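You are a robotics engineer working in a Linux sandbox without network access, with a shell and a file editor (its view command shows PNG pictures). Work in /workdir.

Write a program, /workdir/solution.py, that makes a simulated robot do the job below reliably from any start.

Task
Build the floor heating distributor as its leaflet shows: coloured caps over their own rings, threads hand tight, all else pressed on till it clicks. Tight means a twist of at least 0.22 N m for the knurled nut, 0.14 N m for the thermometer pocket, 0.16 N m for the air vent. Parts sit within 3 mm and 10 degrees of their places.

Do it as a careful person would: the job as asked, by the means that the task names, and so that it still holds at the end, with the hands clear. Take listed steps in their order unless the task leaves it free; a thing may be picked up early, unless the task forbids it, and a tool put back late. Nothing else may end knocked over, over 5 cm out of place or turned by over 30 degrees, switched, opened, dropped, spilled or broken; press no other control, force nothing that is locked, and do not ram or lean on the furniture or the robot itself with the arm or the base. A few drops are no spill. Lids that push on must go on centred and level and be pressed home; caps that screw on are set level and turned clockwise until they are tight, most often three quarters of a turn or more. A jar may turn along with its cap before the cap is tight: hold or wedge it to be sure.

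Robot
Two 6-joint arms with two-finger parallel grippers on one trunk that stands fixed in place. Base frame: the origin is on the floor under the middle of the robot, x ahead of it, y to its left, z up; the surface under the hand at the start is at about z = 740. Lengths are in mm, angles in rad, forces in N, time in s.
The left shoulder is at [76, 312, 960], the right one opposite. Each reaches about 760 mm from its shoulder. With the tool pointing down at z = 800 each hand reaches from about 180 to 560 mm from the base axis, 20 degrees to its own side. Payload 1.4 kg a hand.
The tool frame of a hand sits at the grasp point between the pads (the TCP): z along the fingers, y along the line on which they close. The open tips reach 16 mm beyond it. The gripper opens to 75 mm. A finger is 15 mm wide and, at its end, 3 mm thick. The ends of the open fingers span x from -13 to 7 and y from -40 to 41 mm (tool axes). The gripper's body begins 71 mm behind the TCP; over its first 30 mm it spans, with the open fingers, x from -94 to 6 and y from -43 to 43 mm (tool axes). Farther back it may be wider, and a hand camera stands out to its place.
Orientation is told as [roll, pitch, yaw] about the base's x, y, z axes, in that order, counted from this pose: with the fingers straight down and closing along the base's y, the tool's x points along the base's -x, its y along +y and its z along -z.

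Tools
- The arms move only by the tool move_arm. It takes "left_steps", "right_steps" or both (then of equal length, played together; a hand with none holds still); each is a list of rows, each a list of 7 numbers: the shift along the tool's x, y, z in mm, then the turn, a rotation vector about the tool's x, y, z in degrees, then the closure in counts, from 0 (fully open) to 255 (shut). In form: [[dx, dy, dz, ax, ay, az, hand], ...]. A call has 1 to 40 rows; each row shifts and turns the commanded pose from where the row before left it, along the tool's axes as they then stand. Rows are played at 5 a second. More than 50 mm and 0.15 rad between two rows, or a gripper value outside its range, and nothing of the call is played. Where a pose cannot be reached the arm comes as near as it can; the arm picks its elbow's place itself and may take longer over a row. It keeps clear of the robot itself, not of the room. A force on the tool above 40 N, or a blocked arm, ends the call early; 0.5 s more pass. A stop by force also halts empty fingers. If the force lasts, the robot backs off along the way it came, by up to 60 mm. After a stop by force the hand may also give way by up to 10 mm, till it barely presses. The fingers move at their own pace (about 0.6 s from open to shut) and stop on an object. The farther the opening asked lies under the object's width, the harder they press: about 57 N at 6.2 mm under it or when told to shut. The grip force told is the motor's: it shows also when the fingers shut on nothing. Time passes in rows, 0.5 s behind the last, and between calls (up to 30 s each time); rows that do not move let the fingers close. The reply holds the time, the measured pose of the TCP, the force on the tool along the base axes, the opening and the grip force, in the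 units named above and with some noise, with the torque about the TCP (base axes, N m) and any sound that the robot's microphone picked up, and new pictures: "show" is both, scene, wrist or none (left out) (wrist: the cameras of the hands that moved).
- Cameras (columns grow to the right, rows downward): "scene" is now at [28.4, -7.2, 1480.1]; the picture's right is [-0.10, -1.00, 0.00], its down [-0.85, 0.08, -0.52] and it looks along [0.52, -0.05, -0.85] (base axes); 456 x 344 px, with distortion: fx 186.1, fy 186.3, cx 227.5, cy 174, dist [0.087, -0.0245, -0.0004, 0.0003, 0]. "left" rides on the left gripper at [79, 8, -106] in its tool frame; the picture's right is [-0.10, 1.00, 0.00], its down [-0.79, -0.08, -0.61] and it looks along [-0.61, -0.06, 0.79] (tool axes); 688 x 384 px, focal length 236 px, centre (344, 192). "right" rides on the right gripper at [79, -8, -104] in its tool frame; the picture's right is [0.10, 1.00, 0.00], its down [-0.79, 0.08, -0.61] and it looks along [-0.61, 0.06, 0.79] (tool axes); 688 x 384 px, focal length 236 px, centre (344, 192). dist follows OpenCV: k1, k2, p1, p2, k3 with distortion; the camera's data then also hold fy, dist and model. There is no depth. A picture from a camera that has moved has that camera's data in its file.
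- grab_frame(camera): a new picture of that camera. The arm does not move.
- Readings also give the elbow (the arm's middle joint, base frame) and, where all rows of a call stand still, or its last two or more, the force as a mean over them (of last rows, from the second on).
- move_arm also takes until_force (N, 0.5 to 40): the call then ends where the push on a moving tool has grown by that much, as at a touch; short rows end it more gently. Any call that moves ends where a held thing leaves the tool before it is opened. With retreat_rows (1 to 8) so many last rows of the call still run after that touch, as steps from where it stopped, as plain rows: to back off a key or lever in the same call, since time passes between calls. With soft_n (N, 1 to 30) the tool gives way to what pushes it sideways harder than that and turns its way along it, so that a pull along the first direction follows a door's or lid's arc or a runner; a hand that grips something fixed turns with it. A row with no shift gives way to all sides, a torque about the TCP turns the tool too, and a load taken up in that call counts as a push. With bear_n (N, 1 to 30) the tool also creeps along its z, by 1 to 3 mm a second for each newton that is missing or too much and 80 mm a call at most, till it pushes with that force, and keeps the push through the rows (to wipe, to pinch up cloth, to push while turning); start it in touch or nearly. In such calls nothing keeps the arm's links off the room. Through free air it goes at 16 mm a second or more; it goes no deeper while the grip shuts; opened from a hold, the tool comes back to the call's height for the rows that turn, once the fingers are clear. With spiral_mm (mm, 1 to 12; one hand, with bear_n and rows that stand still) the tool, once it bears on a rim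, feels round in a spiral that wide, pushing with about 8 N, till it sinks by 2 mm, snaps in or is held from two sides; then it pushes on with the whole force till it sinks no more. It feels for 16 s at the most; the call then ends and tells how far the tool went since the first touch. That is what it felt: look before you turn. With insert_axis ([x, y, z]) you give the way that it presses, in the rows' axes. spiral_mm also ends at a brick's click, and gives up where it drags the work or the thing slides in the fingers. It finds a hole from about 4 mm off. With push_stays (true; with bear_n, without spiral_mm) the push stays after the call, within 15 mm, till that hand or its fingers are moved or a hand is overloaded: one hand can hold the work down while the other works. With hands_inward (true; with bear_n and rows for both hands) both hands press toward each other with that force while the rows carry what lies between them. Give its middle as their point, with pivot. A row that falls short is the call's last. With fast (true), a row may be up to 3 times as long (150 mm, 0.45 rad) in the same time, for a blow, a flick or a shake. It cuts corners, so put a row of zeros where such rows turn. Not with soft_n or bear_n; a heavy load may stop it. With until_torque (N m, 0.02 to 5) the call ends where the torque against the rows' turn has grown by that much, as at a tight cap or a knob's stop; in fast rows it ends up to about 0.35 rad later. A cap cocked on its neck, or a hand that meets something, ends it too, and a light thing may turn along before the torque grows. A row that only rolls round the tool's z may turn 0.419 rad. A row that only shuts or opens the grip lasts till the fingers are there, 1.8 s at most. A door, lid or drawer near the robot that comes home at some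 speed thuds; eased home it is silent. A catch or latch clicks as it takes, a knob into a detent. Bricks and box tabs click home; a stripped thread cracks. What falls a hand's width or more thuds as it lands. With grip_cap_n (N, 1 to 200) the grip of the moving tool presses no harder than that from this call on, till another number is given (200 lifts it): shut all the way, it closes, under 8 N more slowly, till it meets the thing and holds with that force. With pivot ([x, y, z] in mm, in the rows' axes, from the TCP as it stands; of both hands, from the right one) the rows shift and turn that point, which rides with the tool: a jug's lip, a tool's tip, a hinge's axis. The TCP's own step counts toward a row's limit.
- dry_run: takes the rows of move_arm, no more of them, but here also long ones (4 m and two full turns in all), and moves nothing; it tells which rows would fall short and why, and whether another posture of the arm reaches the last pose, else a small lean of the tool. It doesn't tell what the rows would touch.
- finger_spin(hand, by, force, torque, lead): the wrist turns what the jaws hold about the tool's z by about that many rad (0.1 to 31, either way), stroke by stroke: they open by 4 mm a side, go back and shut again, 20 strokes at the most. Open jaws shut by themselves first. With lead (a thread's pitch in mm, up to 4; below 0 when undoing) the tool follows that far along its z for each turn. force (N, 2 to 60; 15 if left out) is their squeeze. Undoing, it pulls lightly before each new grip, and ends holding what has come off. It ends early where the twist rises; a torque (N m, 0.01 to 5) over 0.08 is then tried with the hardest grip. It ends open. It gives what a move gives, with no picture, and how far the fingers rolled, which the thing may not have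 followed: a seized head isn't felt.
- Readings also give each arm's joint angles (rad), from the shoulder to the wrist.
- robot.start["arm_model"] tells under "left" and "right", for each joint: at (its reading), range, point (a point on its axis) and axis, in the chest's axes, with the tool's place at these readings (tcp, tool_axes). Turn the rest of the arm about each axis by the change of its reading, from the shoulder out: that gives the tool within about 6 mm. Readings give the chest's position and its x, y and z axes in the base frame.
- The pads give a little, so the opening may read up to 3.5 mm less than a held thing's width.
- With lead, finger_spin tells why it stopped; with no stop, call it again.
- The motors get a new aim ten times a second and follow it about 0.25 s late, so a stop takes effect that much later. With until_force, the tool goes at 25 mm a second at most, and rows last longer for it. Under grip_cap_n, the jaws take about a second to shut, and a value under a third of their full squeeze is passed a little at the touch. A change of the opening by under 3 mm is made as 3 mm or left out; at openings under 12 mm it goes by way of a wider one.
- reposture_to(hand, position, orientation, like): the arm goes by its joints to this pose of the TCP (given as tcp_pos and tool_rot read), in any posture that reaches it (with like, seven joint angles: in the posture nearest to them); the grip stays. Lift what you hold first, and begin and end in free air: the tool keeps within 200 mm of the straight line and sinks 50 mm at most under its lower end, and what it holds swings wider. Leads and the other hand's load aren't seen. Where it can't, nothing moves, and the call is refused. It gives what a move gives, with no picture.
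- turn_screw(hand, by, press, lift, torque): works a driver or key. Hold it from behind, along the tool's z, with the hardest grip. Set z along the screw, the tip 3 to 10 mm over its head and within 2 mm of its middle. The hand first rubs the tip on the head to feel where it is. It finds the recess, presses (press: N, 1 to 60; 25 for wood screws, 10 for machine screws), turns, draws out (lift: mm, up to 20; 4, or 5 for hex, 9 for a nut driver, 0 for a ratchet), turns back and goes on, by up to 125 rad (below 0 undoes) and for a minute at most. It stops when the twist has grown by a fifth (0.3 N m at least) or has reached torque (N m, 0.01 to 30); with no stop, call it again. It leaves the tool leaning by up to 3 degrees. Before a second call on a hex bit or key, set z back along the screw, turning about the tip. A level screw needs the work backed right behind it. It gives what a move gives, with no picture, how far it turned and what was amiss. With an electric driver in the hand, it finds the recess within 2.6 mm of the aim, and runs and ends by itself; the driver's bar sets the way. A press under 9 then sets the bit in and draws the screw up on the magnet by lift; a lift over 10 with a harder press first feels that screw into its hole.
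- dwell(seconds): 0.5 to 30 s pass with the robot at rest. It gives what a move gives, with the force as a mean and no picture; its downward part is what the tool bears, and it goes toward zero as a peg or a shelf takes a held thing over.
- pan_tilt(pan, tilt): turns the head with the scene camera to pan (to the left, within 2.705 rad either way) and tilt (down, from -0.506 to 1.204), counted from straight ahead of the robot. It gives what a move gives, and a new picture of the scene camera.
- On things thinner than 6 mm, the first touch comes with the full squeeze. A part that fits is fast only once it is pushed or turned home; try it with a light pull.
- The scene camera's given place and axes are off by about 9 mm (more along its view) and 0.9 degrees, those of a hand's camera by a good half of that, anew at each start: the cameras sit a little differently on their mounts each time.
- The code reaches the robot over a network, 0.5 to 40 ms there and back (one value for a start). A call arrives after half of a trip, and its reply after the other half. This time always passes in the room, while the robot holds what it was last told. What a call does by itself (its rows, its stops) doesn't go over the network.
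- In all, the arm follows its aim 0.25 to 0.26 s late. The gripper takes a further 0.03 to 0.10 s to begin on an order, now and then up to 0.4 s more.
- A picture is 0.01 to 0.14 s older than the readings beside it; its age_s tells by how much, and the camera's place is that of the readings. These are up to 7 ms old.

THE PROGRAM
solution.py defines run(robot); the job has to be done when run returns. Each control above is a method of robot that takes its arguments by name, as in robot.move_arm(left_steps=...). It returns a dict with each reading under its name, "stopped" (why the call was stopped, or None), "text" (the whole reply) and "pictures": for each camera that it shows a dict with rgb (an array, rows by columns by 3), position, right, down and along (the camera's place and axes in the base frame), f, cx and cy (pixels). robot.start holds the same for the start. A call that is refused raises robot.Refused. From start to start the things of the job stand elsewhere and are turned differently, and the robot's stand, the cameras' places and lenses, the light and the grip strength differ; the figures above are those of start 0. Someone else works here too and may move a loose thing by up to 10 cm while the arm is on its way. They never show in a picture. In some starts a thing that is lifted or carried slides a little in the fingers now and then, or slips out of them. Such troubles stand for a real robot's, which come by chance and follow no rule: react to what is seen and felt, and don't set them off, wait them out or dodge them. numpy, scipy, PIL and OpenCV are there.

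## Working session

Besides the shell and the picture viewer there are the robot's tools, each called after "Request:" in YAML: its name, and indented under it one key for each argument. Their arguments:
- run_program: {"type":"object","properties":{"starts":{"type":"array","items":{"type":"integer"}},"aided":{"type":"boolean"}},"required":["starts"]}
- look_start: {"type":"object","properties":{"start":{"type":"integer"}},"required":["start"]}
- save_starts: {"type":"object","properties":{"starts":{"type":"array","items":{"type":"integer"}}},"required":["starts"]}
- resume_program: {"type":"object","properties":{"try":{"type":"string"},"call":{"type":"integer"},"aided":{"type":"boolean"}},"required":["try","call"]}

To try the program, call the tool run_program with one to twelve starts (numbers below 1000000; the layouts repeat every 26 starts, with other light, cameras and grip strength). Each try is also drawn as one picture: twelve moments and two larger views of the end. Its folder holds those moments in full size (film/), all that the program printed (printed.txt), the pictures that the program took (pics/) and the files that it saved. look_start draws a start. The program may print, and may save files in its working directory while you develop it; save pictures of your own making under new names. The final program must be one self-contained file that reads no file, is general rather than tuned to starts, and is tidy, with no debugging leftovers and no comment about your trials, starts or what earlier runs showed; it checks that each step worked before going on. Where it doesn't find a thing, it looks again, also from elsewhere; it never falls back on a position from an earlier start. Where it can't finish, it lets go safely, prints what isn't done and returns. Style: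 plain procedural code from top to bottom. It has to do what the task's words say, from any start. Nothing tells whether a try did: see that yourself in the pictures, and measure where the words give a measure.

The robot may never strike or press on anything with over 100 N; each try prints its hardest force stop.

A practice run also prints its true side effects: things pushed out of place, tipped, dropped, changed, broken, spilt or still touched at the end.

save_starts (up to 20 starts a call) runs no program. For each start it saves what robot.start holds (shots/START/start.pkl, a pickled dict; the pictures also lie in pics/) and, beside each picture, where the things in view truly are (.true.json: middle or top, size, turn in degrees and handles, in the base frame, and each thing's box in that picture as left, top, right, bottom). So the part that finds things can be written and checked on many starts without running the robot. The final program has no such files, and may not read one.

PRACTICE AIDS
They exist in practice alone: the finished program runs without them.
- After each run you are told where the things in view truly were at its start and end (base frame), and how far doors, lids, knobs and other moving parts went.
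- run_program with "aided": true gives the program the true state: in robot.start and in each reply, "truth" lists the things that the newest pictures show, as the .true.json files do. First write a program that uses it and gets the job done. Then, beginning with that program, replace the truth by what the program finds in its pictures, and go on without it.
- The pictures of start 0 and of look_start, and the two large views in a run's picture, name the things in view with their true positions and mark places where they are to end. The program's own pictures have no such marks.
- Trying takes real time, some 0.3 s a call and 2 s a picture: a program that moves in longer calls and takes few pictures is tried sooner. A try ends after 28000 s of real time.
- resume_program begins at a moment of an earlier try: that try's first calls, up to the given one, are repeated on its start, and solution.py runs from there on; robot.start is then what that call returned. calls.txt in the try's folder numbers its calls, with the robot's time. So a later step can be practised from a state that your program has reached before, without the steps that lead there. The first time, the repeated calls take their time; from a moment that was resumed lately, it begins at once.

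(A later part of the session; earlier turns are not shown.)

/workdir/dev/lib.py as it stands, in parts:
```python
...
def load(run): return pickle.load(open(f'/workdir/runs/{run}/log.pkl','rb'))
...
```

Request:
run_program:
  starts: [1000,1001,1002,1003,1004,1005,1006,1007,1008,1009,1010,1011]

```text
start 1000: the program ran to its end; ended at 1990 s after 1055 calls; force stops 0; side effects: none; picture: runs/026_start1000/film.png
truly, at the start (base frame, mm): valve insert middle [449.0, 340.0, 770.0], turned -38.0 degrees; valve insert middle [527.0, 215.0, 779.0], turned -165.0 degrees; valve insert middle [561.0, 556.0, 770.0], turned -41.0 degrees; valve insert middle [655.0, 449.0, 779.0], turned -15.0 degrees; knurled nut middle [549.0, -345.0, 758.0], turned 171.0 degrees; knurled nut middle [473.0, -387.0, 754.0], turned 138.0 degrees; knurled nut middle [581.0, -266.0, 758.0], turned -180.0 degrees; knurled nut middle [443.0, -292.0, 749.0], turned 34.0 degrees; red valve cap middle [413.0, -7.0, 751.0], turned 49.0 degrees; yellow valve cap middle [625.0, 334.0, 760.0], turned 161.0 degrees; green valve cap middle [421.0, -81.0, 751.0], turned -86.0 degrees; blue valve cap middle [495.0, 120.0, 760.0], turned -40.0 degrees; thermometer pocket middle [420.0, 277.0, 753.0], turned 139.0 degrees; dial thermometer middle [511.0, 317.0, 771.0], turned 53.0 degrees; air vent middle [518.0, -272.0, 765.0], turned 74.0 degrees; vent cap middle [449.0, -154.0, 748.0], turned 30.0 degrees
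truly, at the end (base frame, mm): valve insert middle [639.0, 66.0, 825.0], turned 171.0 degrees; valve insert middle [640.0, 128.0, 825.0], turned -82.0 degrees; valve insert middle [639.0, 4.0, 825.0], turned -47.0 degrees; knurled nut middle [639.0, 66.0, 818.0], turned -164.0 degrees; knurled nut middle [639.0, -58.0, 818.0], turned -94.0 degrees; knurled nut middle [639.0, 4.0, 818.0], turned -165.0 degrees; knurled nut middle [639.0, 128.0, 818.0], turned 113.0 degrees; red valve cap middle [640.0, 128.0, 853.0], turned 76.0 degrees; yellow valve cap middle [639.0, 66.0, 853.0], turned 154.0 degrees; green valve cap middle [639.0, 4.0, 853.0], turned -87.0 degrees; blue valve cap middle [639.0, -58.0, 853.0], turned -58.0 degrees; thermometer pocket middle [639.0, 190.0, 798.0], turned -137.0 degrees; dial thermometer middle [639.0, 190.0, 811.0], turned 60.0 degrees; air vent middle [639.0, -120.0, 827.0], turned -179.0 degrees; vent cap middle [639.0, -120.0, 858.0], turned -70.0 degrees; butterfly handle middle [639.0, 253.0, 821.0], turned -90.0 degrees
nut: stopped in row 5 (left hand): the held thing left the tool; the commanded pose is now the measured one.
pocket: stopped in row 8 (left hand): the held thing left the tool; the commanded pose is now the measured one.
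tip: the part is not where it was.
tip: stopped in row 6 (right hand): the held thing left the tool; the commanded pose is now the measured one.
The distributor is built.

start 1001: the program ran to its end; ended at 1931 s after 1055 calls; force stops 0; side effects: none; picture: runs/026_start1001/film.png
truly, at the start (base frame, mm): valve insert middle [431.0, 321.0, 770.0], turned 4.0 degrees; valve insert middle [509.0, 82.0, 779.0], turned 60.0 degrees; valve insert middle [446.0, 384.0, 770.0], turned -15.0 degrees; valve insert middle [457.0, 68.0, 770.0], turned -69.0 degrees; knurled nut middle [411.0, -438.0, 749.0], turned -124.0 degrees; knurled nut middle [490.0, -391.0, 758.0], turned -26.0 degrees; knurled nut middle [574.0, -385.0, 758.0], turned -90.0 degrees; knurled nut middle [488.0, -497.0, 755.0], turned -164.0 degrees; red valve cap middle [536.0, 14.0, 760.0], turned 179.0 degrees; yellow valve cap middle [650.0, 305.0, 760.0], turned -157.0 degrees; green valve cap middle [505.0, -185.0, 760.0], turned -163.0 degrees; blue valve cap middle [468.0, -19.0, 757.0], turned 56.0 degrees; thermometer pocket middle [526.0, 230.0, 762.0], turned 139.0 degrees; dial thermometer middle [461.0, 241.0, 762.0], turned 44.0 degrees; air vent middle [590.0, -443.0, 765.0], turned 166.0 degrees; vent cap middle [443.0, -328.0, 748.0], turned 122.0 degrees
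truly, at the end (base frame, mm): valve insert middle [639.0, -97.0, 825.0], turned 38.0 degrees; valve insert middle [638.0, 27.0, 825.0], turned -51.0 degrees; valve insert middle [639.0, -35.0, 825.0], turned -89.0 degrees; knurled nut middle [638.0, -97.0, 818.0], turned -93.0 degrees; knurled nut middle [638.0, -159.0, 818.0], turned -7.0 degrees; knurled nut middle [638.0, -35.0, 818.0], turned -65.0 degrees; knurled nut middle [639.0, 27.0, 818.0], turned -38.0 degrees; red valve cap middle [638.0, 27.0, 853.0], turned -174.0 degrees; yellow valve cap middle [639.0, -35.0, 853.0], turned -122.0 degrees; green valve cap middle [639.0, -97.0, 853.0], turned -158.0 degrees; blue valve cap middle [638.0, -159.0, 853.0], turned -31.0 degrees; thermometer pocket middle [639.0, 89.0, 798.0], turned 73.0 degrees; dial thermometer middle [639.0, 89.0, 811.0], turned 32.0 degrees; air vent middle [638.0, -221.0, 827.0], turned 166.0 degrees; butterfly handle middle [639.0, 152.0, 821.0], turned -88.0 degrees; yellow t-shirt middle [391.0, 668.0, 772.0], its own corners (two of the hem, then the upper outer ends) [[395.0, 589.0, 741.0], [387.0, 661.0, 741.0], [489.0, 717.0, 741.0], [314.0, 613.0, 741.0]], the middle of its top edge [413.0, 752.0, 745.0], 20% lying open
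blue: the part does not go in.
The distributor is built.

start 1002: the program ran to its end; ended at 1829 s after 971 calls; force stops 1, the hardest at 40 N; side effects: none; picture: runs/026_start1002/film.png
truly, at the start (base frame, mm): valve insert middle [616.0, 469.0, 770.0], turned 23.0 degrees; valve insert middle [639.0, 276.0, 779.0], turned -106.0 degrees; valve insert middle [427.0, 319.0, 770.0], turned 176.0 degrees; valve insert middle [589.0, 516.0, 770.0], turned -85.0 degrees; knurled nut middle [421.0, -351.0, 749.0], turned -1.0 degrees; knurled nut middle [541.0, -424.0, 758.0], turned -121.0 degrees; knurled nut middle [574.0, -335.0, 758.0], turned -90.0 degrees; knurled nut middle [607.0, -434.0, 758.0], turned 37.0 degrees; red valve cap middle [363.0, -16.0, 751.0], turned -157.0 degrees; yellow valve cap middle [368.0, 173.0, 751.0], turned -131.0 degrees; green valve cap middle [433.0, -130.0, 751.0], turned 161.0 degrees; blue valve cap middle [481.0, 55.0, 760.0], turned 152.0 degrees; thermometer pocket middle [624.0, 328.0, 762.0], turned 124.0 degrees; dial thermometer middle [446.0, 427.0, 762.0], turned -75.0 degrees; air vent middle [506.0, -351.0, 765.0], turned 155.0 degrees; vent cap middle [504.0, -175.0, 757.0], turned 126.0 degrees
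truly, at the end (base frame, mm): valve insert middle [638.0, -46.0, 825.0], turned -140.0 degrees; valve insert middle [639.0, 16.0, 825.0], turned 148.0 degrees; valve insert middle [638.0, 78.0, 825.0], turned -127.0 degrees; knurled nut middle [638.0, -46.0, 818.0], turned 15.0 degrees; knurled nut middle [638.0, 78.0, 818.0], turned -89.0 degrees; knurled nut middle [638.0, -108.0, 818.0], turned -81.0 degrees; knurled nut middle [638.0, 16.0, 818.0], turned 58.0 degrees; red valve cap middle [638.0, 78.0, 853.0], turned -126.0 degrees; yellow valve cap middle [639.0, 16.0, 853.0], turned -160.0 degrees; green valve cap middle [638.0, -46.0, 853.0], turned 166.0 degrees; blue valve cap middle [639.0, -108.0, 853.0], turned 128.0 degrees; thermometer pocket middle [638.0, 140.0, 798.0], turned 79.0 degrees; dial thermometer middle [638.0, 140.0, 812.0], turned -73.0 degrees; air vent middle [638.0, -170.0, 827.0], turned 153.0 degrees; butterfly handle middle [638.0, 203.0, 821.0], turned -88.0 degrees; steel cup middle [180.0, -720.0, 779.0], turned 0.0 degrees
dial: stopped in row 2 (left hand): the force on the tool passed its limit at 40 N (the readings are from after the stop); the commanded pose is now the measured one.
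The distributor is built.

start 1003: the program ran to its end; ended at 1807 s after 944 calls; force stops 0; side effects: none; picture: runs/026_start1003/film.png
truly, at the start (base frame, mm): valve insert middle [528.0, 597.0, 770.0], turned 101.0 degrees; valve insert middle [615.0, 512.0, 779.0], turned -33.0 degrees; valve insert middle [418.0, 475.0, 770.0], turned 117.0 degrees; valve insert middle [420.0, 341.0, 770.0], turned 115.0 degrees; knurled nut middle [425.0, -346.0, 749.0], turned -142.0 degrees; knurled nut middle [568.0, -241.0, 758.0], turned 166.0 degrees; knurled nut middle [608.0, -120.0, 758.0], turned -178.0 degrees; knurled nut middle [587.0, -324.0, 758.0], turned -33.0 degrees; red valve cap middle [386.0, 184.0, 751.0], turned 1.0 degrees; yellow valve cap middle [535.0, 267.0, 760.0], turned 167.0 degrees; green valve cap middle [335.0, -43.0, 751.0], turned -106.0 degrees; blue valve cap middle [382.0, 94.0, 751.0], turned 145.0 degrees; thermometer pocket middle [668.0, 461.0, 762.0], turned -4.0 degrees; dial thermometer middle [440.0, 399.0, 762.0], turned 28.0 degrees; air vent middle [453.0, -229.0, 756.0], turned -118.0 degrees; vent cap middle [406.0, -158.0, 748.0], turned -175.0 degrees
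truly, at the end (base frame, mm): valve insert middle [640.0, 117.0, 825.0], turned 45.0 degrees; valve insert middle [640.0, -8.0, 825.0], turned -93.0 degrees; valve insert middle [640.0, 54.0, 825.0], turned 63.0 degrees; valve insert middle [640.0, 179.0, 825.0], turned 99.0 degrees; knurled nut middle [640.0, 178.0, 818.0], turned -56.0 degrees; knurled nut middle [640.0, 116.0, 818.0], turned -121.0 degrees; knurled nut middle [640.0, -8.0, 818.0], turned 173.0 degrees; knurled nut middle [640.0, 54.0, 818.0], turned -10.0 degrees; red valve cap middle [640.0, 179.0, 853.0], turned 8.0 degrees; yellow valve cap middle [640.0, 117.0, 853.0], turned 88.0 degrees; green valve cap middle [640.0, 54.0, 853.0], turned -72.0 degrees; blue valve cap middle [640.0, -8.0, 853.0], turned 118.0 degrees; thermometer pocket middle [639.0, 240.0, 798.0], turned 45.0 degrees; dial thermometer middle [639.0, 240.0, 811.0], turned 10.0 degrees; air vent middle [641.0, -70.0, 827.0], turned -161.0 degrees; vent cap middle [641.0, -70.0, 858.0], turned 177.0 degrees
The distributor is built.

start 1004: the program ran to its end; ended at 1783 s after 954 calls; force stops 0; side effects: none; picture: runs/026_start1004/film.png
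truly, at the start (base frame, mm): valve insert middle [439.0, 403.0, 779.0], turned -29.0 degrees; valve insert middle [601.0, 381.0, 779.0], turned -15.0 degrees; valve insert middle [389.0, 319.0, 770.0], turned 105.0 degrees; valve insert middle [528.0, 441.0, 770.0], turned 147.0 degrees; knurled nut middle [297.0, -376.0, 749.0], turned 12.0 degrees; knurled nut middle [364.0, -477.0, 749.0], turned 12.0 degrees; knurled nut middle [446.0, -384.0, 758.0], turned -14.0 degrees; knurled nut middle [532.0, -496.0, 756.0], turned 75.0 degrees; red valve cap middle [320.0, -13.0, 751.0], turned 13.0 degrees; yellow valve cap middle [387.0, 143.0, 751.0], turned -166.0 degrees; green valve cap middle [379.0, -166.0, 751.0], turned -176.0 degrees; blue valve cap middle [467.0, 31.0, 760.0], turned 165.0 degrees; thermometer pocket middle [555.0, 233.0, 762.0], turned 22.0 degrees; dial thermometer middle [552.0, 302.0, 771.0], turned 108.0 degrees; air vent middle [437.0, -533.0, 756.0], turned -92.0 degrees; vent cap middle [308.0, -323.0, 748.0], turned -150.0 degrees
truly, at the end (base frame, mm): valve insert middle [590.0, 28.0, 825.0], turned -56.0 degrees; valve insert middle [589.0, -96.0, 825.0], turned 68.0 degrees; valve insert middle [590.0, -34.0, 825.0], turned 98.0 degrees; knurled nut middle [589.0, -158.0, 818.0], turned 111.0 degrees; knurled nut middle [589.0, 28.0, 818.0], turned 81.0 degrees; knurled nut middle [589.0, -96.0, 818.0], turned 0.0 degrees; knurled nut middle [589.0, -34.0, 818.0], turned -170.0 degrees; red valve cap middle [590.0, 28.0, 853.0], turned 64.0 degrees; yellow valve cap middle [590.0, -34.0, 853.0], turned 164.0 degrees; green valve cap middle [589.0, -96.0, 853.0], turned -179.0 degrees; blue valve cap middle [589.0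, -158.0, 853.0], turned 142.0 degrees; thermometer pocket middle [589.0, 90.0, 798.0], turned 64.0 degrees; dial thermometer middle [589.0, 90.0, 811.0], turned 87.0 degrees; air vent middle [589.0, -220.0, 827.0], turned -23.0 degrees; vent cap middle [589.0, -220.0, 858.0], turned -40.0 degrees; butterfly handle middle [589.0, 153.0, 821.0], turned 90.0 degrees
nut: the part does not go in.
The distributor is built.

start 1005: the program ran to its end; ended at 1971 s after 1009 calls; force stops 0; side effects: none; picture: runs/026_start1005/film.png
truly, at the start (base frame, mm): valve insert middle [551.0, 242.0, 779.0], turned -114.0 degrees; valve insert middle [608.0, 456.0, 770.0], turned 147.0 degrees; valve insert middle [723.0, 288.0, 779.0], turned -171.0 degrees; valve insert middle [725.0, 348.0, 779.0], turned -180.0 degrees; knurled nut middle [558.0, -459.0, 758.0], turned 88.0 degrees; knurled nut middle [452.0, -385.0, 749.0], turned -17.0 degrees; knurled nut middle [462.0, -474.0, 749.0], turned 103.0 degrees; knurled nut middle [616.0, -479.0, 758.0], turned -167.0 degrees; red valve cap middle [571.0, -14.0, 760.0], turned 11.0 degrees; yellow valve cap middle [471.0, 111.0, 751.0], turned 166.0 degrees; green valve cap middle [430.0, -214.0, 751.0], turned 25.0 degrees; blue valve cap middle [458.0, -61.0, 751.0], turned 66.0 degrees; thermometer pocket middle [511.0, 451.0, 753.0], turned -24.0 degrees; dial thermometer middle [475.0, 178.0, 762.0], turned -169.0 degrees; air vent middle [625.0, -310.0, 785.0], turned -90.0 degrees; vent cap middle [484.0, -204.0, 748.0], turned 65.0 degrees
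truly, at the end (base frame, mm): valve insert middle [690.0, 27.0, 825.0], turned -136.0 degrees; valve insert middle [690.0, -35.0, 825.0], turned 142.0 degrees; knurled nut middle [690.0, 27.0, 818.0], turned 40.0 degrees; knurled nut middle [690.0, -159.0, 818.0], turned 4.0 degrees; knurled nut middle [690.0, -97.0, 818.0], turned 134.0 degrees; knurled nut middle [690.0, -35.0, 818.0], turned -127.0 degrees; red valve cap middle [690.0, 27.0, 853.0], turned 18.0 degrees; yellow valve cap middle [690.0, -35.0, 853.0], turned 147.0 degrees; green valve cap middle [689.0, -97.0, 853.0], turned 34.0 degrees; blue valve cap middle [689.0, -159.0, 853.0], turned 48.0 degrees; thermometer pocket middle [690.0, 89.0, 798.0], turned 78.0 degrees; dial thermometer middle [690.0, 89.0, 811.0], turned -172.0 degrees; air vent middle [690.0, -221.0, 827.0], turned -85.0 degrees; butterfly handle middle [690.0, 152.0, 821.0], turned 90.0 degrees; yellow t-shirt middle [441.0, 668.0, 772.0], its own corners (two of the hem, then the upper outer ends) [[445.0, 589.0, 741.0], [437.0, 661.0, 741.0], [539.0, 717.0, 741.0], [364.0, 613.0, 741.0]], the middle of its top edge [463.0, 752.0, 745.0], 20% lying open; steel cup middle [230.0, -770.0, 779.0], turned 0.0 degrees
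nut: the part is not where it was.
The distributor is built.

start 1006: the program ran to its end; ended at 1662 s after 892 calls; force stops 0; side effects: none; picture: runs/026_start1006/film.png
truly, at the start (base frame, mm): valve insert middle [580.0, 380.0, 779.0], turned 19.0 degrees; valve insert middle [409.0, 475.0, 770.0], turned 179.0 degrees; knurled nut middle [457.0, -235.0, 758.0], turned -90.0 degrees; knurled nut middle [340.0, -282.0, 749.0], turned -59.0 degrees; knurled nut middle [504.0, -293.0, 758.0], turned -148.0 degrees; knurled nut middle [558.0, -303.0, 758.0], turned -92.0 degrees; red valve cap middle [393.0, 32.0, 751.0], turned -108.0 degrees; yellow valve cap middle [384.0, 275.0, 751.0], turned 56.0 degrees; green valve cap middle [309.0, 0.0, 751.0], turned -102.0 degrees; blue valve cap middle [424.0, 122.0, 759.0], turned -48.0 degrees; thermometer pocket middle [443.0, 581.0, 753.0], turned 118.0 degrees; dial thermometer middle [622.0, 436.0, 771.0], turned 155.0 degrees; air vent middle [407.0, -252.0, 756.0], turned -97.0 degrees; vent cap middle [498.0, -137.0, 757.0], turned 59.0 degrees; butterfly handle middle [466.0, -61.0, 758.0], turned -27.0 degrees; rice bowl middle [270.0, -650.0, 768.0], turned 0.0 degrees
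truly, at the end (base frame, mm): valve insert middle [589.0, 178.0, 825.0], turned -4.0 degrees; valve insert middle [588.0, 116.0, 825.0], turned 136.0 degrees; valve insert middle [589.0, 53.0, 825.0], turned 93.0 degrees; valve insert middle [588.0, -9.0, 825.0], turned 176.0 degrees; knurled nut middle [589.0, -8.0, 818.0], turned -87.0 degrees; knurled nut middle [588.0, 178.0, 818.0], turned -19.0 degrees; knurled nut middle [589.0, 116.0, 818.0], turned -112.0 degrees; knurled nut middle [589.0, 54.0, 818.0], turned -74.0 degrees; red valve cap middle [589.0, 178.0, 853.0], turned -82.0 degrees; yellow valve cap middle [588.0, 116.0, 853.0], turned 60.0 degrees; green valve cap middle [589.0, 53.0, 853.0], turned -55.0 degrees; blue valve cap middle [588.0, -9.0, 853.0], turned -154.0 degrees; thermometer pocket middle [588.0, 240.0, 798.0], turned 97.0 degrees; dial thermometer middle [588.0, 240.0, 811.0], turned 153.0 degrees; air vent middle [589.0, -70.0, 827.0], turned -150.0 degrees; vent cap middle [589.0, -70.0, 858.0], turned 95.0 degrees
handle: stopped in row 13 (right hand): the held thing left the tool; the commanded pose is now the measured one.
The distributor is built.

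start 1007: the program ran to its end; ended at 1788 s after 918 calls; force stops 0; side effects: none; picture: runs/026_start1007/film.png
truly, at the start (base frame, mm): valve insert middle [571.0, 395.0, 770.0], turned 42.0 degrees; valve insert middle [484.0, 291.0, 780.0], turned -87.0 degrees; valve insert middle [652.0, 351.0, 779.0], turned -135.0 degrees; valve insert middle [464.0, 36.0, 770.0], turned 64.0 degrees; knurled nut middle [401.0, -477.0, 749.0], turned -152.0 degrees; knurled nut middle [491.0, -550.0, 754.0], turned 0.0 degrees; knurled nut middle [574.0, -435.0, 758.0], turned -90.0 degrees; knurled nut middle [574.0, -502.0, 758.0], turned -90.0 degrees; red valve cap middle [435.0, -133.0, 751.0], turned -116.0 degrees; yellow valve cap middle [407.0, 28.0, 751.0], turned -18.0 degrees; green valve cap middle [467.0, -228.0, 757.0], turned 33.0 degrees; blue valve cap middle [528.0, -67.0, 760.0], turned -143.0 degrees; thermometer pocket middle [605.0, 245.0, 762.0], turned 123.0 degrees; dial thermometer middle [511.0, 214.0, 771.0], turned 133.0 degrees; air vent middle [613.0, -361.0, 765.0], turned -148.0 degrees; vent cap middle [506.0, -343.0, 757.0], turned 54.0 degrees
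truly, at the end (base frame, mm): valve insert middle [640.0, -84.0, 825.0], turned -13.0 degrees; valve insert middle [640.0, -22.0, 825.0], turned 47.0 degrees; knurled nut middle [640.0, -84.0, 818.0], turned -108.0 degrees; knurled nut middle [640.0, -22.0, 818.0], turned 102.0 degrees; knurled nut middle [639.0, -146.0, 818.0], turned -74.0 degrees; knurled nut middle [639.0, -208.0, 818.0], turned -65.0 degrees; red valve cap middle [640.0, -22.0, 853.0], turned -116.0 degrees; yellow valve cap middle [640.0, -84.0, 853.0], turned -40.0 degrees; green valve cap middle [640.0, -146.0, 853.0], turned 10.0 degrees; blue valve cap middle [640.0, -208.0, 853.0], turned -153.0 degrees; thermometer pocket middle [640.0, 40.0, 798.0], turned 56.0 degrees; dial thermometer middle [640.0, 40.0, 811.0], turned 144.0 degrees; air vent middle [639.0, -270.0, 827.0], turned 163.0 degrees; butterfly handle middle [640.0, 103.0, 821.0], turned 90.0 degrees; yellow t-shirt middle [391.0, 618.0, 772.0], its own corners (two of the hem, then the upper outer ends) [[395.0, 539.0, 741.0], [387.0, 611.0, 741.0], [489.0, 667.0, 741.0], [314.0, 563.0, 741.0]], the middle of its top edge [413.0, 702.0, 745.0], 20% lying open; steel cup middle [180.0, -820.0, 779.0], turned 0.0 degrees
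blue: stopped in row 9 (right hand): the held thing left the tool; the commanded pose is now the measured one.
The distributor is built.

start 1008: the program ran to its end; ended at 1657 s after 888 calls; force stops 0; side effects: none; picture: runs/026_start1008/film.png
truly, at the start (base frame, mm): valve insert middle [432.0, 422.0, 770.0], turned -86.0 degrees; valve insert middle [587.0, 352.0, 779.0], turned -17.0 degrees; valve insert middle [613.0, 281.0, 779.0], turned -77.0 degrees; valve insert middle [557.0, 394.0, 779.0], turned 100.0 degrees; knurled nut middle [457.0, -385.0, 758.0], turned -90.0 degrees; knurled nut middle [422.0, -457.0, 755.0], turned -62.0 degrees; knurled nut middle [265.0, -390.0, 749.0], turned 12.0 degrees; knurled nut middle [554.0, -473.0, 758.0], turned 9.0 degrees; red valve cap middle [335.0, 5.0, 751.0], turned -53.0 degrees; yellow valve cap middle [348.0, 93.0, 751.0], turned -32.0 degrees; green valve cap middle [394.0, -188.0, 751.0], turned -143.0 degrees; blue valve cap middle [469.0, -119.0, 760.0], turned 90.0 degrees; thermometer pocket middle [413.0, 68.0, 753.0], turned -160.0 degrees; dial thermometer middle [562.0, 454.0, 762.0], turned 114.0 degrees; air vent middle [395.0, -388.0, 756.0], turned 107.0 degrees; vent cap middle [437.0, -289.0, 757.0], turned -164.0 degrees
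truly, at the end (base frame, mm): valve insert middle [588.0, -34.0, 825.0], turned -56.0 degrees; valve insert middle [589.0, 28.0, 825.0], turned 62.0 degrees; knurled nut middle [589.0, 28.0, 818.0], turned -58.0 degrees; knurled nut middle [589.0, -158.0, 818.0], turned -32.0 degrees; knurled nut middle [589.0, -96.0, 818.0], turned 128.0 degrees; knurled nut middle [589.0, -34.0, 818.0], turned 34.0 degrees; red valve cap middle [589.0, 28.0, 853.0], turned -23.0 degrees; yellow valve cap middle [588.0, -34.0, 853.0], turned -59.0 degrees; green valve cap middle [588.0, -96.0, 853.0], turned -141.0 degrees; blue valve cap middle [589.0, -158.0, 853.0], turned 81.0 degrees; thermometer pocket middle [589.0, 90.0, 798.0], turned 69.0 degrees; dial thermometer middle [589.0, 90.0, 811.0], turned 82.0 degrees; air vent middle [589.0, -220.0, 827.0], turned -175.0 degrees; vent cap middle [589.0, -220.0, 858.0], turned -159.0 degrees; butterfly handle middle [589.0, 153.0, 821.0], turned -88.0 degrees; yellow t-shirt middle [341.0, 668.0, 772.0], its own corners (two of the hem, then the upper outer ends) [[345.0, 589.0, 741.0], [337.0, 661.0, 741.0], [439.0, 717.0, 741.0], [264.0, 613.0, 741.0]], the middle of its top edge [363.0, 752.0, 745.0], 20% lying open
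The distributor is built.

start 1009: the program ran to its end; ended at 1785 s after 924 calls; force stops 0; side effects: none; picture: runs/026_start1009/film.png
truly, at the start (base frame, mm): valve insert middle [478.0, 521.0, 770.0], turned 58.0 degrees; valve insert middle [604.0, 541.0, 770.0], turned 31.0 degrees; valve insert middle [459.0, 419.0, 770.0], turned -14.0 degrees; valve insert middle [412.0, 273.0, 770.0], turned -62.0 degrees; knurled nut middle [342.0, -344.0, 749.0], turned 48.0 degrees; knurled nut middle [597.0, -400.0, 755.0], turned 96.0 degrees; knurled nut middle [365.0, -271.0, 749.0], turned -21.0 degrees; knurled nut middle [562.0, -285.0, 758.0], turned 123.0 degrees; red valve cap middle [400.0, 108.0, 751.0], turned -113.0 degrees; yellow valve cap middle [466.0, 334.0, 756.0], turned 166.0 degrees; green valve cap middle [532.0, -122.0, 760.0], turned -164.0 degrees; blue valve cap middle [420.0, 3.0, 751.0], turned -29.0 degrees; thermometer pocket middle [524.0, 555.0, 753.0], turned 131.0 degrees; dial thermometer middle [456.0, 159.0, 762.0], turned -44.0 degrees; air vent middle [575.0, -210.0, 785.0], turned -90.0 degrees; vent cap middle [453.0, -231.0, 748.0], turned -169.0 degrees
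truly, at the end (base frame, mm): valve insert middle [639.0, 66.0, 825.0], turned -4.0 degrees; valve insert middle [639.0, 4.0, 825.0], turned -48.0 degrees; valve insert middle [639.0, 128.0, 825.0], turned -77.0 degrees; knurled nut middle [639.0, -58.0, 818.0], turned 122.0 degrees; knurled nut middle [639.0, 66.0, 818.0], turned -157.0 degrees; knurled nut middle [639.0, 128.0, 818.0], turned 13.0 degrees; knurled nut middle [639.0, 4.0, 818.0], turned 139.0 degrees; red valve cap middle [639.0, 128.0, 853.0], turned -98.0 degrees; yellow valve cap middle [639.0, 66.0, 853.0], turned 83.0 degrees; green valve cap middle [639.0, 4.0, 853.0], turned -155.0 degrees; blue valve cap middle [639.0, -58.0, 853.0], turned -47.0 degrees; thermometer pocket middle [639.0, 190.0, 798.0], turned 80.0 degrees; dial thermometer middle [639.0, 190.0, 811.0], turned 1.0 degrees; air vent middle [639.0, -120.0, 827.0], turned -84.0 degrees; vent cap middle [639.0, -120.0, 858.0], turned -105.0 degrees; butterfly handle middle [639.0, 253.0, 821.0], turned 92.0 degrees
The distributor is built.

start 1010: the program ran to its end; ended at 2095 s after 1171 calls; force stops 0; side effects: none; picture: runs/026_start1010/film.png
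truly, at the start (base frame, mm): valve insert middle [664.0, 276.0, 779.0], turned 172.0 degrees; valve insert middle [490.0, 375.0, 770.0], turned 172.0 degrees; valve insert middle [589.0, 145.0, 779.0], turned 136.0 degrees; valve insert middle [475.0, 149.0, 770.0], turned -95.0 degrees; knurled nut middle [439.0, -497.0, 749.0], turned 171.0 degrees; knurled nut middle [412.0, -375.0, 749.0], turned 118.0 degrees; knurled nut middle [554.0, -398.0, 758.0], turned -61.0 degrees; knurled nut middle [624.0, -452.0, 758.0], turned -90.0 degrees; red valve cap middle [447.0, -50.0, 751.0], turned -88.0 degrees; yellow valve cap middle [484.0, 94.0, 751.0], turned -8.0 degrees; green valve cap middle [560.0, -145.0, 760.0], turned -90.0 degrees; blue valve cap middle [473.0, 12.0, 751.0], turned 1.0 degrees; thermometer pocket middle [488.0, 278.0, 753.0], turned -143.0 degrees; dial thermometer middle [567.0, 86.0, 771.0], turned 104.0 degrees; air vent middle [506.0, -129.0, 756.0], turned -99.0 degrees; vent cap middle [440.0, -186.0, 748.0], turned -26.0 degrees
truly, at the end (base frame, mm): valve insert middle [691.0, -34.0, 825.0], turned 129.0 degrees; valve insert middle [691.0, 28.0, 825.0], turned -95.0 degrees; knurled nut middle [690.0, -96.0, 818.0], turned -152.0 degrees; knurled nut middle [690.0, -158.0, 818.0], turned 134.0 degrees; knurled nut middle [691.0, -34.0, 818.0], turned -20.0 degrees; knurled nut middle [691.0, 28.0, 818.0], turned -86.0 degrees; red valve cap middle [691.0, 28.0, 853.0], turned -69.0 degrees; yellow valve cap middle [691.0, -34.0, 853.0], turned -77.0 degrees; green valve cap middle [690.0, -96.0, 853.0], turned -52.0 degrees; blue valve cap middle [690.0, -158.0, 853.0], turned -21.0 degrees; thermometer pocket middle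 [691.0, 90.0, 798.0], turned 72.0 degrees; dial thermometer middle [691.0, 90.0, 811.0], turned 110.0 degrees; air vent middle [690.0, -220.0, 827.0], turned 178.0 degrees; vent cap middle [690.0, -220.0, 858.0], turned -37.0 degrees; butterfly handle middle [691.0, 153.0, 821.0], turned 90.0 degrees; yellow t-shirt middle [441.0, 668.0, 772.0], its own corners (two of the hem, then the upper outer ends) [[445.0, 589.0, 741.0], [437.0, 661.0, 741.0], [539.0, 717.0, 741.0], [364.0, 613.0, 741.0]], the middle of its top edge [463.0, 752.0, 745.0], 20% lying open
insert: the jaws closed to 22 mm on a part of 13 mm.
The distributor is built.

start 1011: the program ran to its end; ended at 1724 s after 920 calls; force stops 0; side effects: none; picture: runs/026_start1011/film.png
truly, at the start (base frame, mm): valve insert middle [374.0, 209.0, 770.0], turned -110.0 degrees; valve insert middle [480.0, 238.0, 779.0], turned 113.0 degrees; valve insert middle [587.0, 393.0, 779.0], turned -142.0 degrees; valve insert middle [420.0, 217.0, 770.0], turned -98.0 degrees; knurled nut middle [316.0, -419.0, 749.0], turned -83.0 degrees; knurled nut middle [524.0, -398.0, 758.0], turned -147.0 degrees; knurled nut middle [375.0, -379.0, 749.0], turned 51.0 degrees; knurled nut middle [549.0, -499.0, 755.0], turned 83.0 degrees; red valve cap middle [442.0, -91.0, 760.0], turned 33.0 degrees; yellow valve cap middle [598.0, 300.0, 760.0], turned 122.0 degrees; green valve cap middle [331.0, -147.0, 751.0], turned 87.0 degrees; blue valve cap middle [440.0, -7.0, 760.0], turned 9.0 degrees; thermometer pocket middle [371.0, 145.0, 753.0], turned 0.0 degrees; dial thermometer middle [579.0, 228.0, 771.0], turned 14.0 degrees; air vent middle [525.0, -310.0, 785.0], turned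 -90.0 degrees; vent cap middle [318.0, -205.0, 748.0], turned -146.0 degrees
truly, at the end (base frame, mm): valve insert middle [589.0, -34.0, 825.0], turned -147.0 degrees; valve insert middle [589.0, 28.0, 825.0], turned -178.0 degrees; valve insert middle [589.0, -96.0, 825.0], turned -141.0 degrees; knurled nut middle [589.0, -158.0, 818.0], turned -149.0 degrees; knurled nut middle [589.0, 28.0, 818.0], turned -123.0 degrees; knurled nut middle [589.0, -34.0, 818.0], turned 83.0 degrees; knurled nut middle [589.0, -96.0, 818.0], turned -173.0 degrees; red valve cap middle [589.0, 28.0, 853.0], turned 47.0 degrees; yellow valve cap middle [589.0, -34.0, 853.0], turned 156.0 degrees; green valve cap middle [589.0, -96.0, 853.0], turned 58.0 degrees; blue valve cap middle [589.0, -158.0, 853.0], turned -26.0 degrees; thermometer pocket middle [589.0, 90.0, 798.0], turned -158.0 degrees; dial thermometer middle [589.0, 90.0, 812.0], turned 9.0 degrees; air vent middle [589.0, -220.0, 827.0], turned -83.0 degrees; vent cap middle [589.0, -220.0, 858.0], turned 175.0 degrees; butterfly handle middle [589.0, 153.0, 821.0], turned 90.0 degrees
nut: stopped in row 5 (right hand): the held thing left the tool; the commanded pose is now the measured one.
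The distributor is built.
```

```bash
cd /workdir; ls runs/026_start1001 runs/026_start1001/film; ls runs/026_start1001/pics | tail -5; cat dev/p12.py; head -c 1500 runs/026_start1001/calls.txt
```

```text
runs/026_start1001:
calls.txt
film
film.png
pics
printed.txt
solution.py

runs/026_start1001/film:
00_0s.png
01_45s.png
02_123s.png
03_199s.png
04_305s.png
05_476s.png
06_656s.png
07_853s.png
08_1049s.png
09_1293s.png
10_1602s.png
11_1931s.png
943_right.png
991_right.json
991_right.png
994_left.json
994_left.png
import re,glob,sys
for f in sorted(glob.glob(f'/workdir/runs/{sys.argv[1]}_*/out.txt')):
    out='';y0=None
    for l in open(f):
        m=re.search(r'check_seat kind=(nut|pocket|vent) .*off=\[([^\]]*)\]',l)
        if m:
            y=re.search(r' y(-?[\d.]+)',l);y=float(y[1]) if y else float('nan');z=float(m[2].split()[2])
            if y0 is None: y0=y;tw=[]
        if ' turned total' in l: tot=float(re.search(r'total=([-\d.]+)',l)[1])
        m=re.search(r'tight twists=\[([^\]]*)\]',l)
        if m: tw.append(max(map(float,m[1].split())))
        m=re.search(r'done kind=(nut|pocket|vent)',l)
        if m: out+=f" {m[1][0]}:{(y0-y+180)%360-180+1080:.0f}/{tot:.0f}/{tw[-1]:.2f}x{len(tw)}/z{z:.1f}";y0=None
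    print(f.split('/')[-2][9:],out)
1 3.1 s move_arm
2 4.3 s move_arm
3 5.3 s pan_tilt
4 10.1 s move_arm
5 10.2 s grab_frame
6 11.7 s move_arm
7 11.7 s grab_frame
8 13.5 s move_arm
9 13.5 s grab_frame
10 15.6 s move_arm
11 15.7 s grab_frame
12 17.8 s move_arm
13 17.8 s grab_frame
14 19.6 s move_arm
15 19.6 s grab_frame
16 21.4 s move_arm
17 21.4 s grab_frame
18 26.2 s move_arm
19 26.2 s grab_frame
20 28.3 s move_arm
21 28.3 s grab_frame
22 30.3 s move_arm
23 30.3 s grab_frame
24 32.9 s move_arm
25 33.0 s grab_frame
26 38.0 s move_arm
27 39.0 s pan_tilt
28 43.7 s move_arm
29 43.7 s grab_frame
30 45.3 s move_arm
31 45.3 s grab_frame
32 47.0 s move_arm
33 47.1 s grab_frame
34 49.2 s move_arm
35 49.2 s grab_frame
36 51.4 s move_arm
37 51.4 s grab_frame
38 53.1 s move_arm
39 53.2 s grab_frame
40 54.9 s move_arm
41 54.9 s grab_frame
42 59.9 s move_arm
43 59.9 s grab_frame
44 62.0 s move_arm
45 62.0 s grab_frame
46 64.0 s move_arm
47 64.0 s grab_frame
48 65.6 s move_arm
49 65.7 s grab_frame
50 69.7 s move_arm
51 96.8 s move_arm
52 96.8 s grab_frame
53 97.8 s move_arm
54 99.1 s move_arm
55 100.2 s move_arm
56 101.2 s move_arm
57 102.3 s move_arm
58 103.8 s move_arm
59 103.8 s grab_frame
60 108.8 s move_arm
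61 108.9 s grab_frame
62 110.0 s move_arm
63 111.1 s move_arm
64 112.0 s move_arm
65 113.8 s move_arm
66 115.3 s move_arm
67 116.8 s move_arm
68 118.4 s move_arm
69 119.3 s move_arm
70 121.0 s move_arm
71 122.5 s move_arm
72 123.7 s move_arm
73 125.2 s move_arm
74 125.2 s grab_frame
75 131.8 s move_arm
76 138.6 s mov
```

View /workdir/runs/026_start1001/film.png

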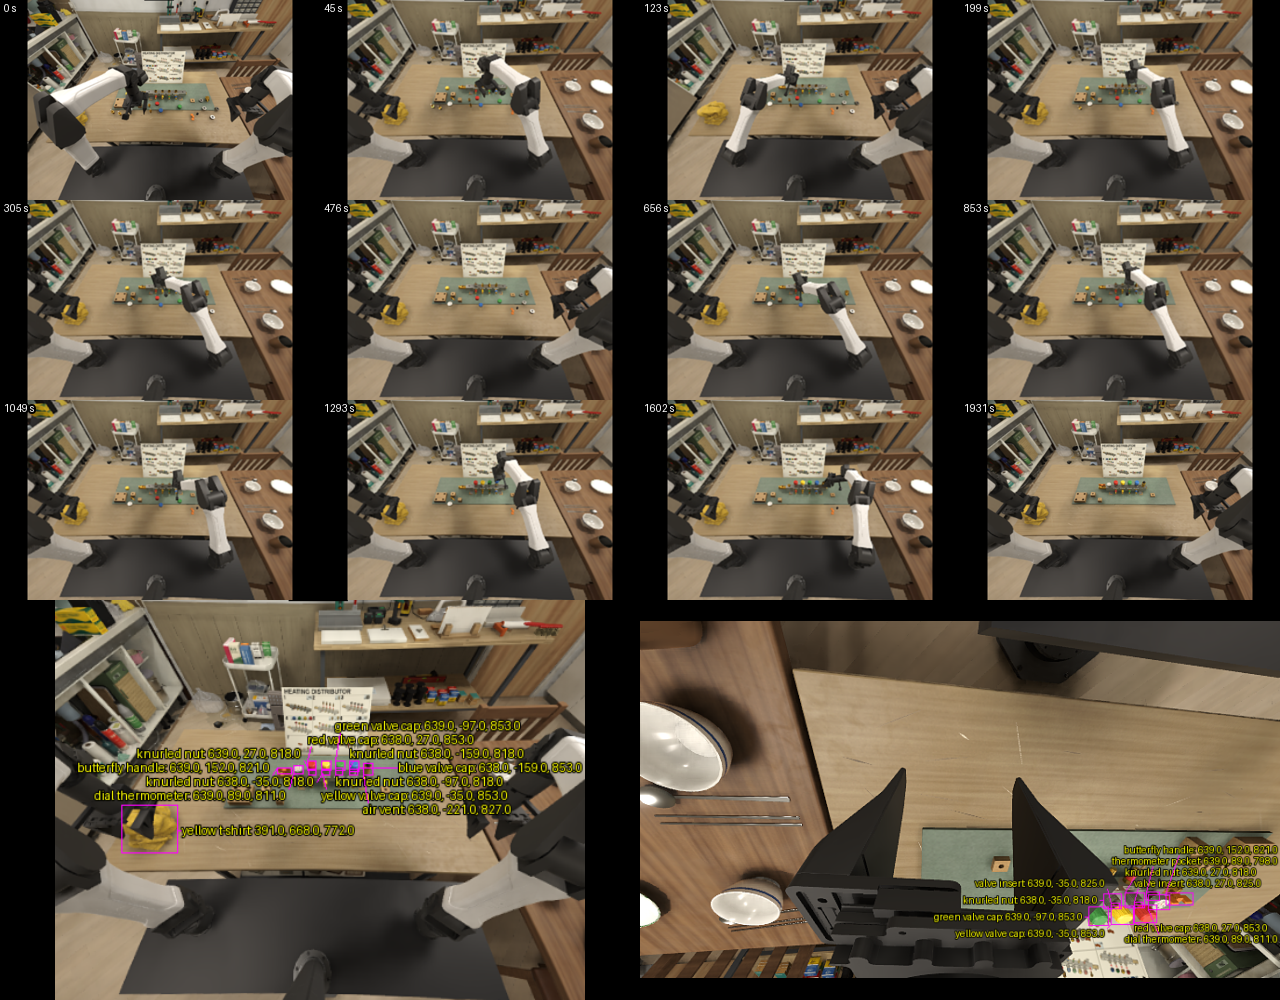

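```bash
cd /workdir; cat runs/026_start1001/pics/994_left.json; cat > dev/ends.py <<'EOF'
import sys,glob,json,re,os,numpy as np,cv2
ST=[(690,-65),(640,-15),(590,35),(690,-115),(640,85),(690,-15),(640,35),(640,-65),(690,-65),(640,-65),(690,-115),(590,35),(640,35),(640,-65),(640,-15),(640,85),(590,-65),(690,-65),(590,85),(640,-115),(590,-65),(640,35),(690,-65),(590,-65),(640,35),(640,-15)]
tiles=[]
for d in sorted(glob.glob(f'/workdir/runs/{sys.argv[1]}_*')):
    s=int(d.split('start')[1]);x,y=ST[s%26]
    pics=sorted((f for f in glob.glob(d+'/pics/*.json') if 'scene' not in f),key=lambda f:-int(os.path.basename(f).split('_')[0]))
    for name,P in (('tip',(x,y-155,850)),('handle',(x,y+218,821))):
        for f in pics:
            c=json.load(open(f));c=c.get('camera',c) if isinstance(c.get('camera'),dict) else c
            v=np.array(P)-c['position'];z=v@c['along']
            if z<=0 or np.linalg.norm(v)>215: continue
            u,w=c['cx']+c['f']*(v@c['right'])/z,c['cy']+c['f']*(v@c['down'])/z
            if 60<u<628 and 40<w<344: break
        im=cv2.copyMakeBorder(cv2.imread(f[:-4]+'png'),100,100,100,100,cv2.BORDER_CONSTANT)
        t=cv2.resize(im[int(w)+100-70:int(w)+100+70,int(u)+100-70:int(u)+100+70],(240,240),interpolation=cv2.INTER_CUBIC)[::-1,::-1].copy()
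        cv2.putText(t,f'{s} {name} #{os.path.basename(f)[:-5]}',(3,14),0,0.45,(0,255,255),1);tiles.append(t)
tiles+=[np.zeros_like(tiles[0])]*(-len(tiles)%6)
cv2.imwrite('/workdir/v/a.png',np.vstack([np.hstack(tiles[i:i+6]) for i in range(0,len(tiles),6)]))
EOF
python3 dev/ends.py 026
```

```text
{"position": [326.8, 263.8, 851.8], "right": [0.1719, 0.9841, 0.046], "down": [0.2099, -0.0822, 0.9743], "along": [0.9625, -0.1579, -0.2207], "f": 235.9, "cx": 344.0, "cy": 192.0, "age_s": 0.028}
```

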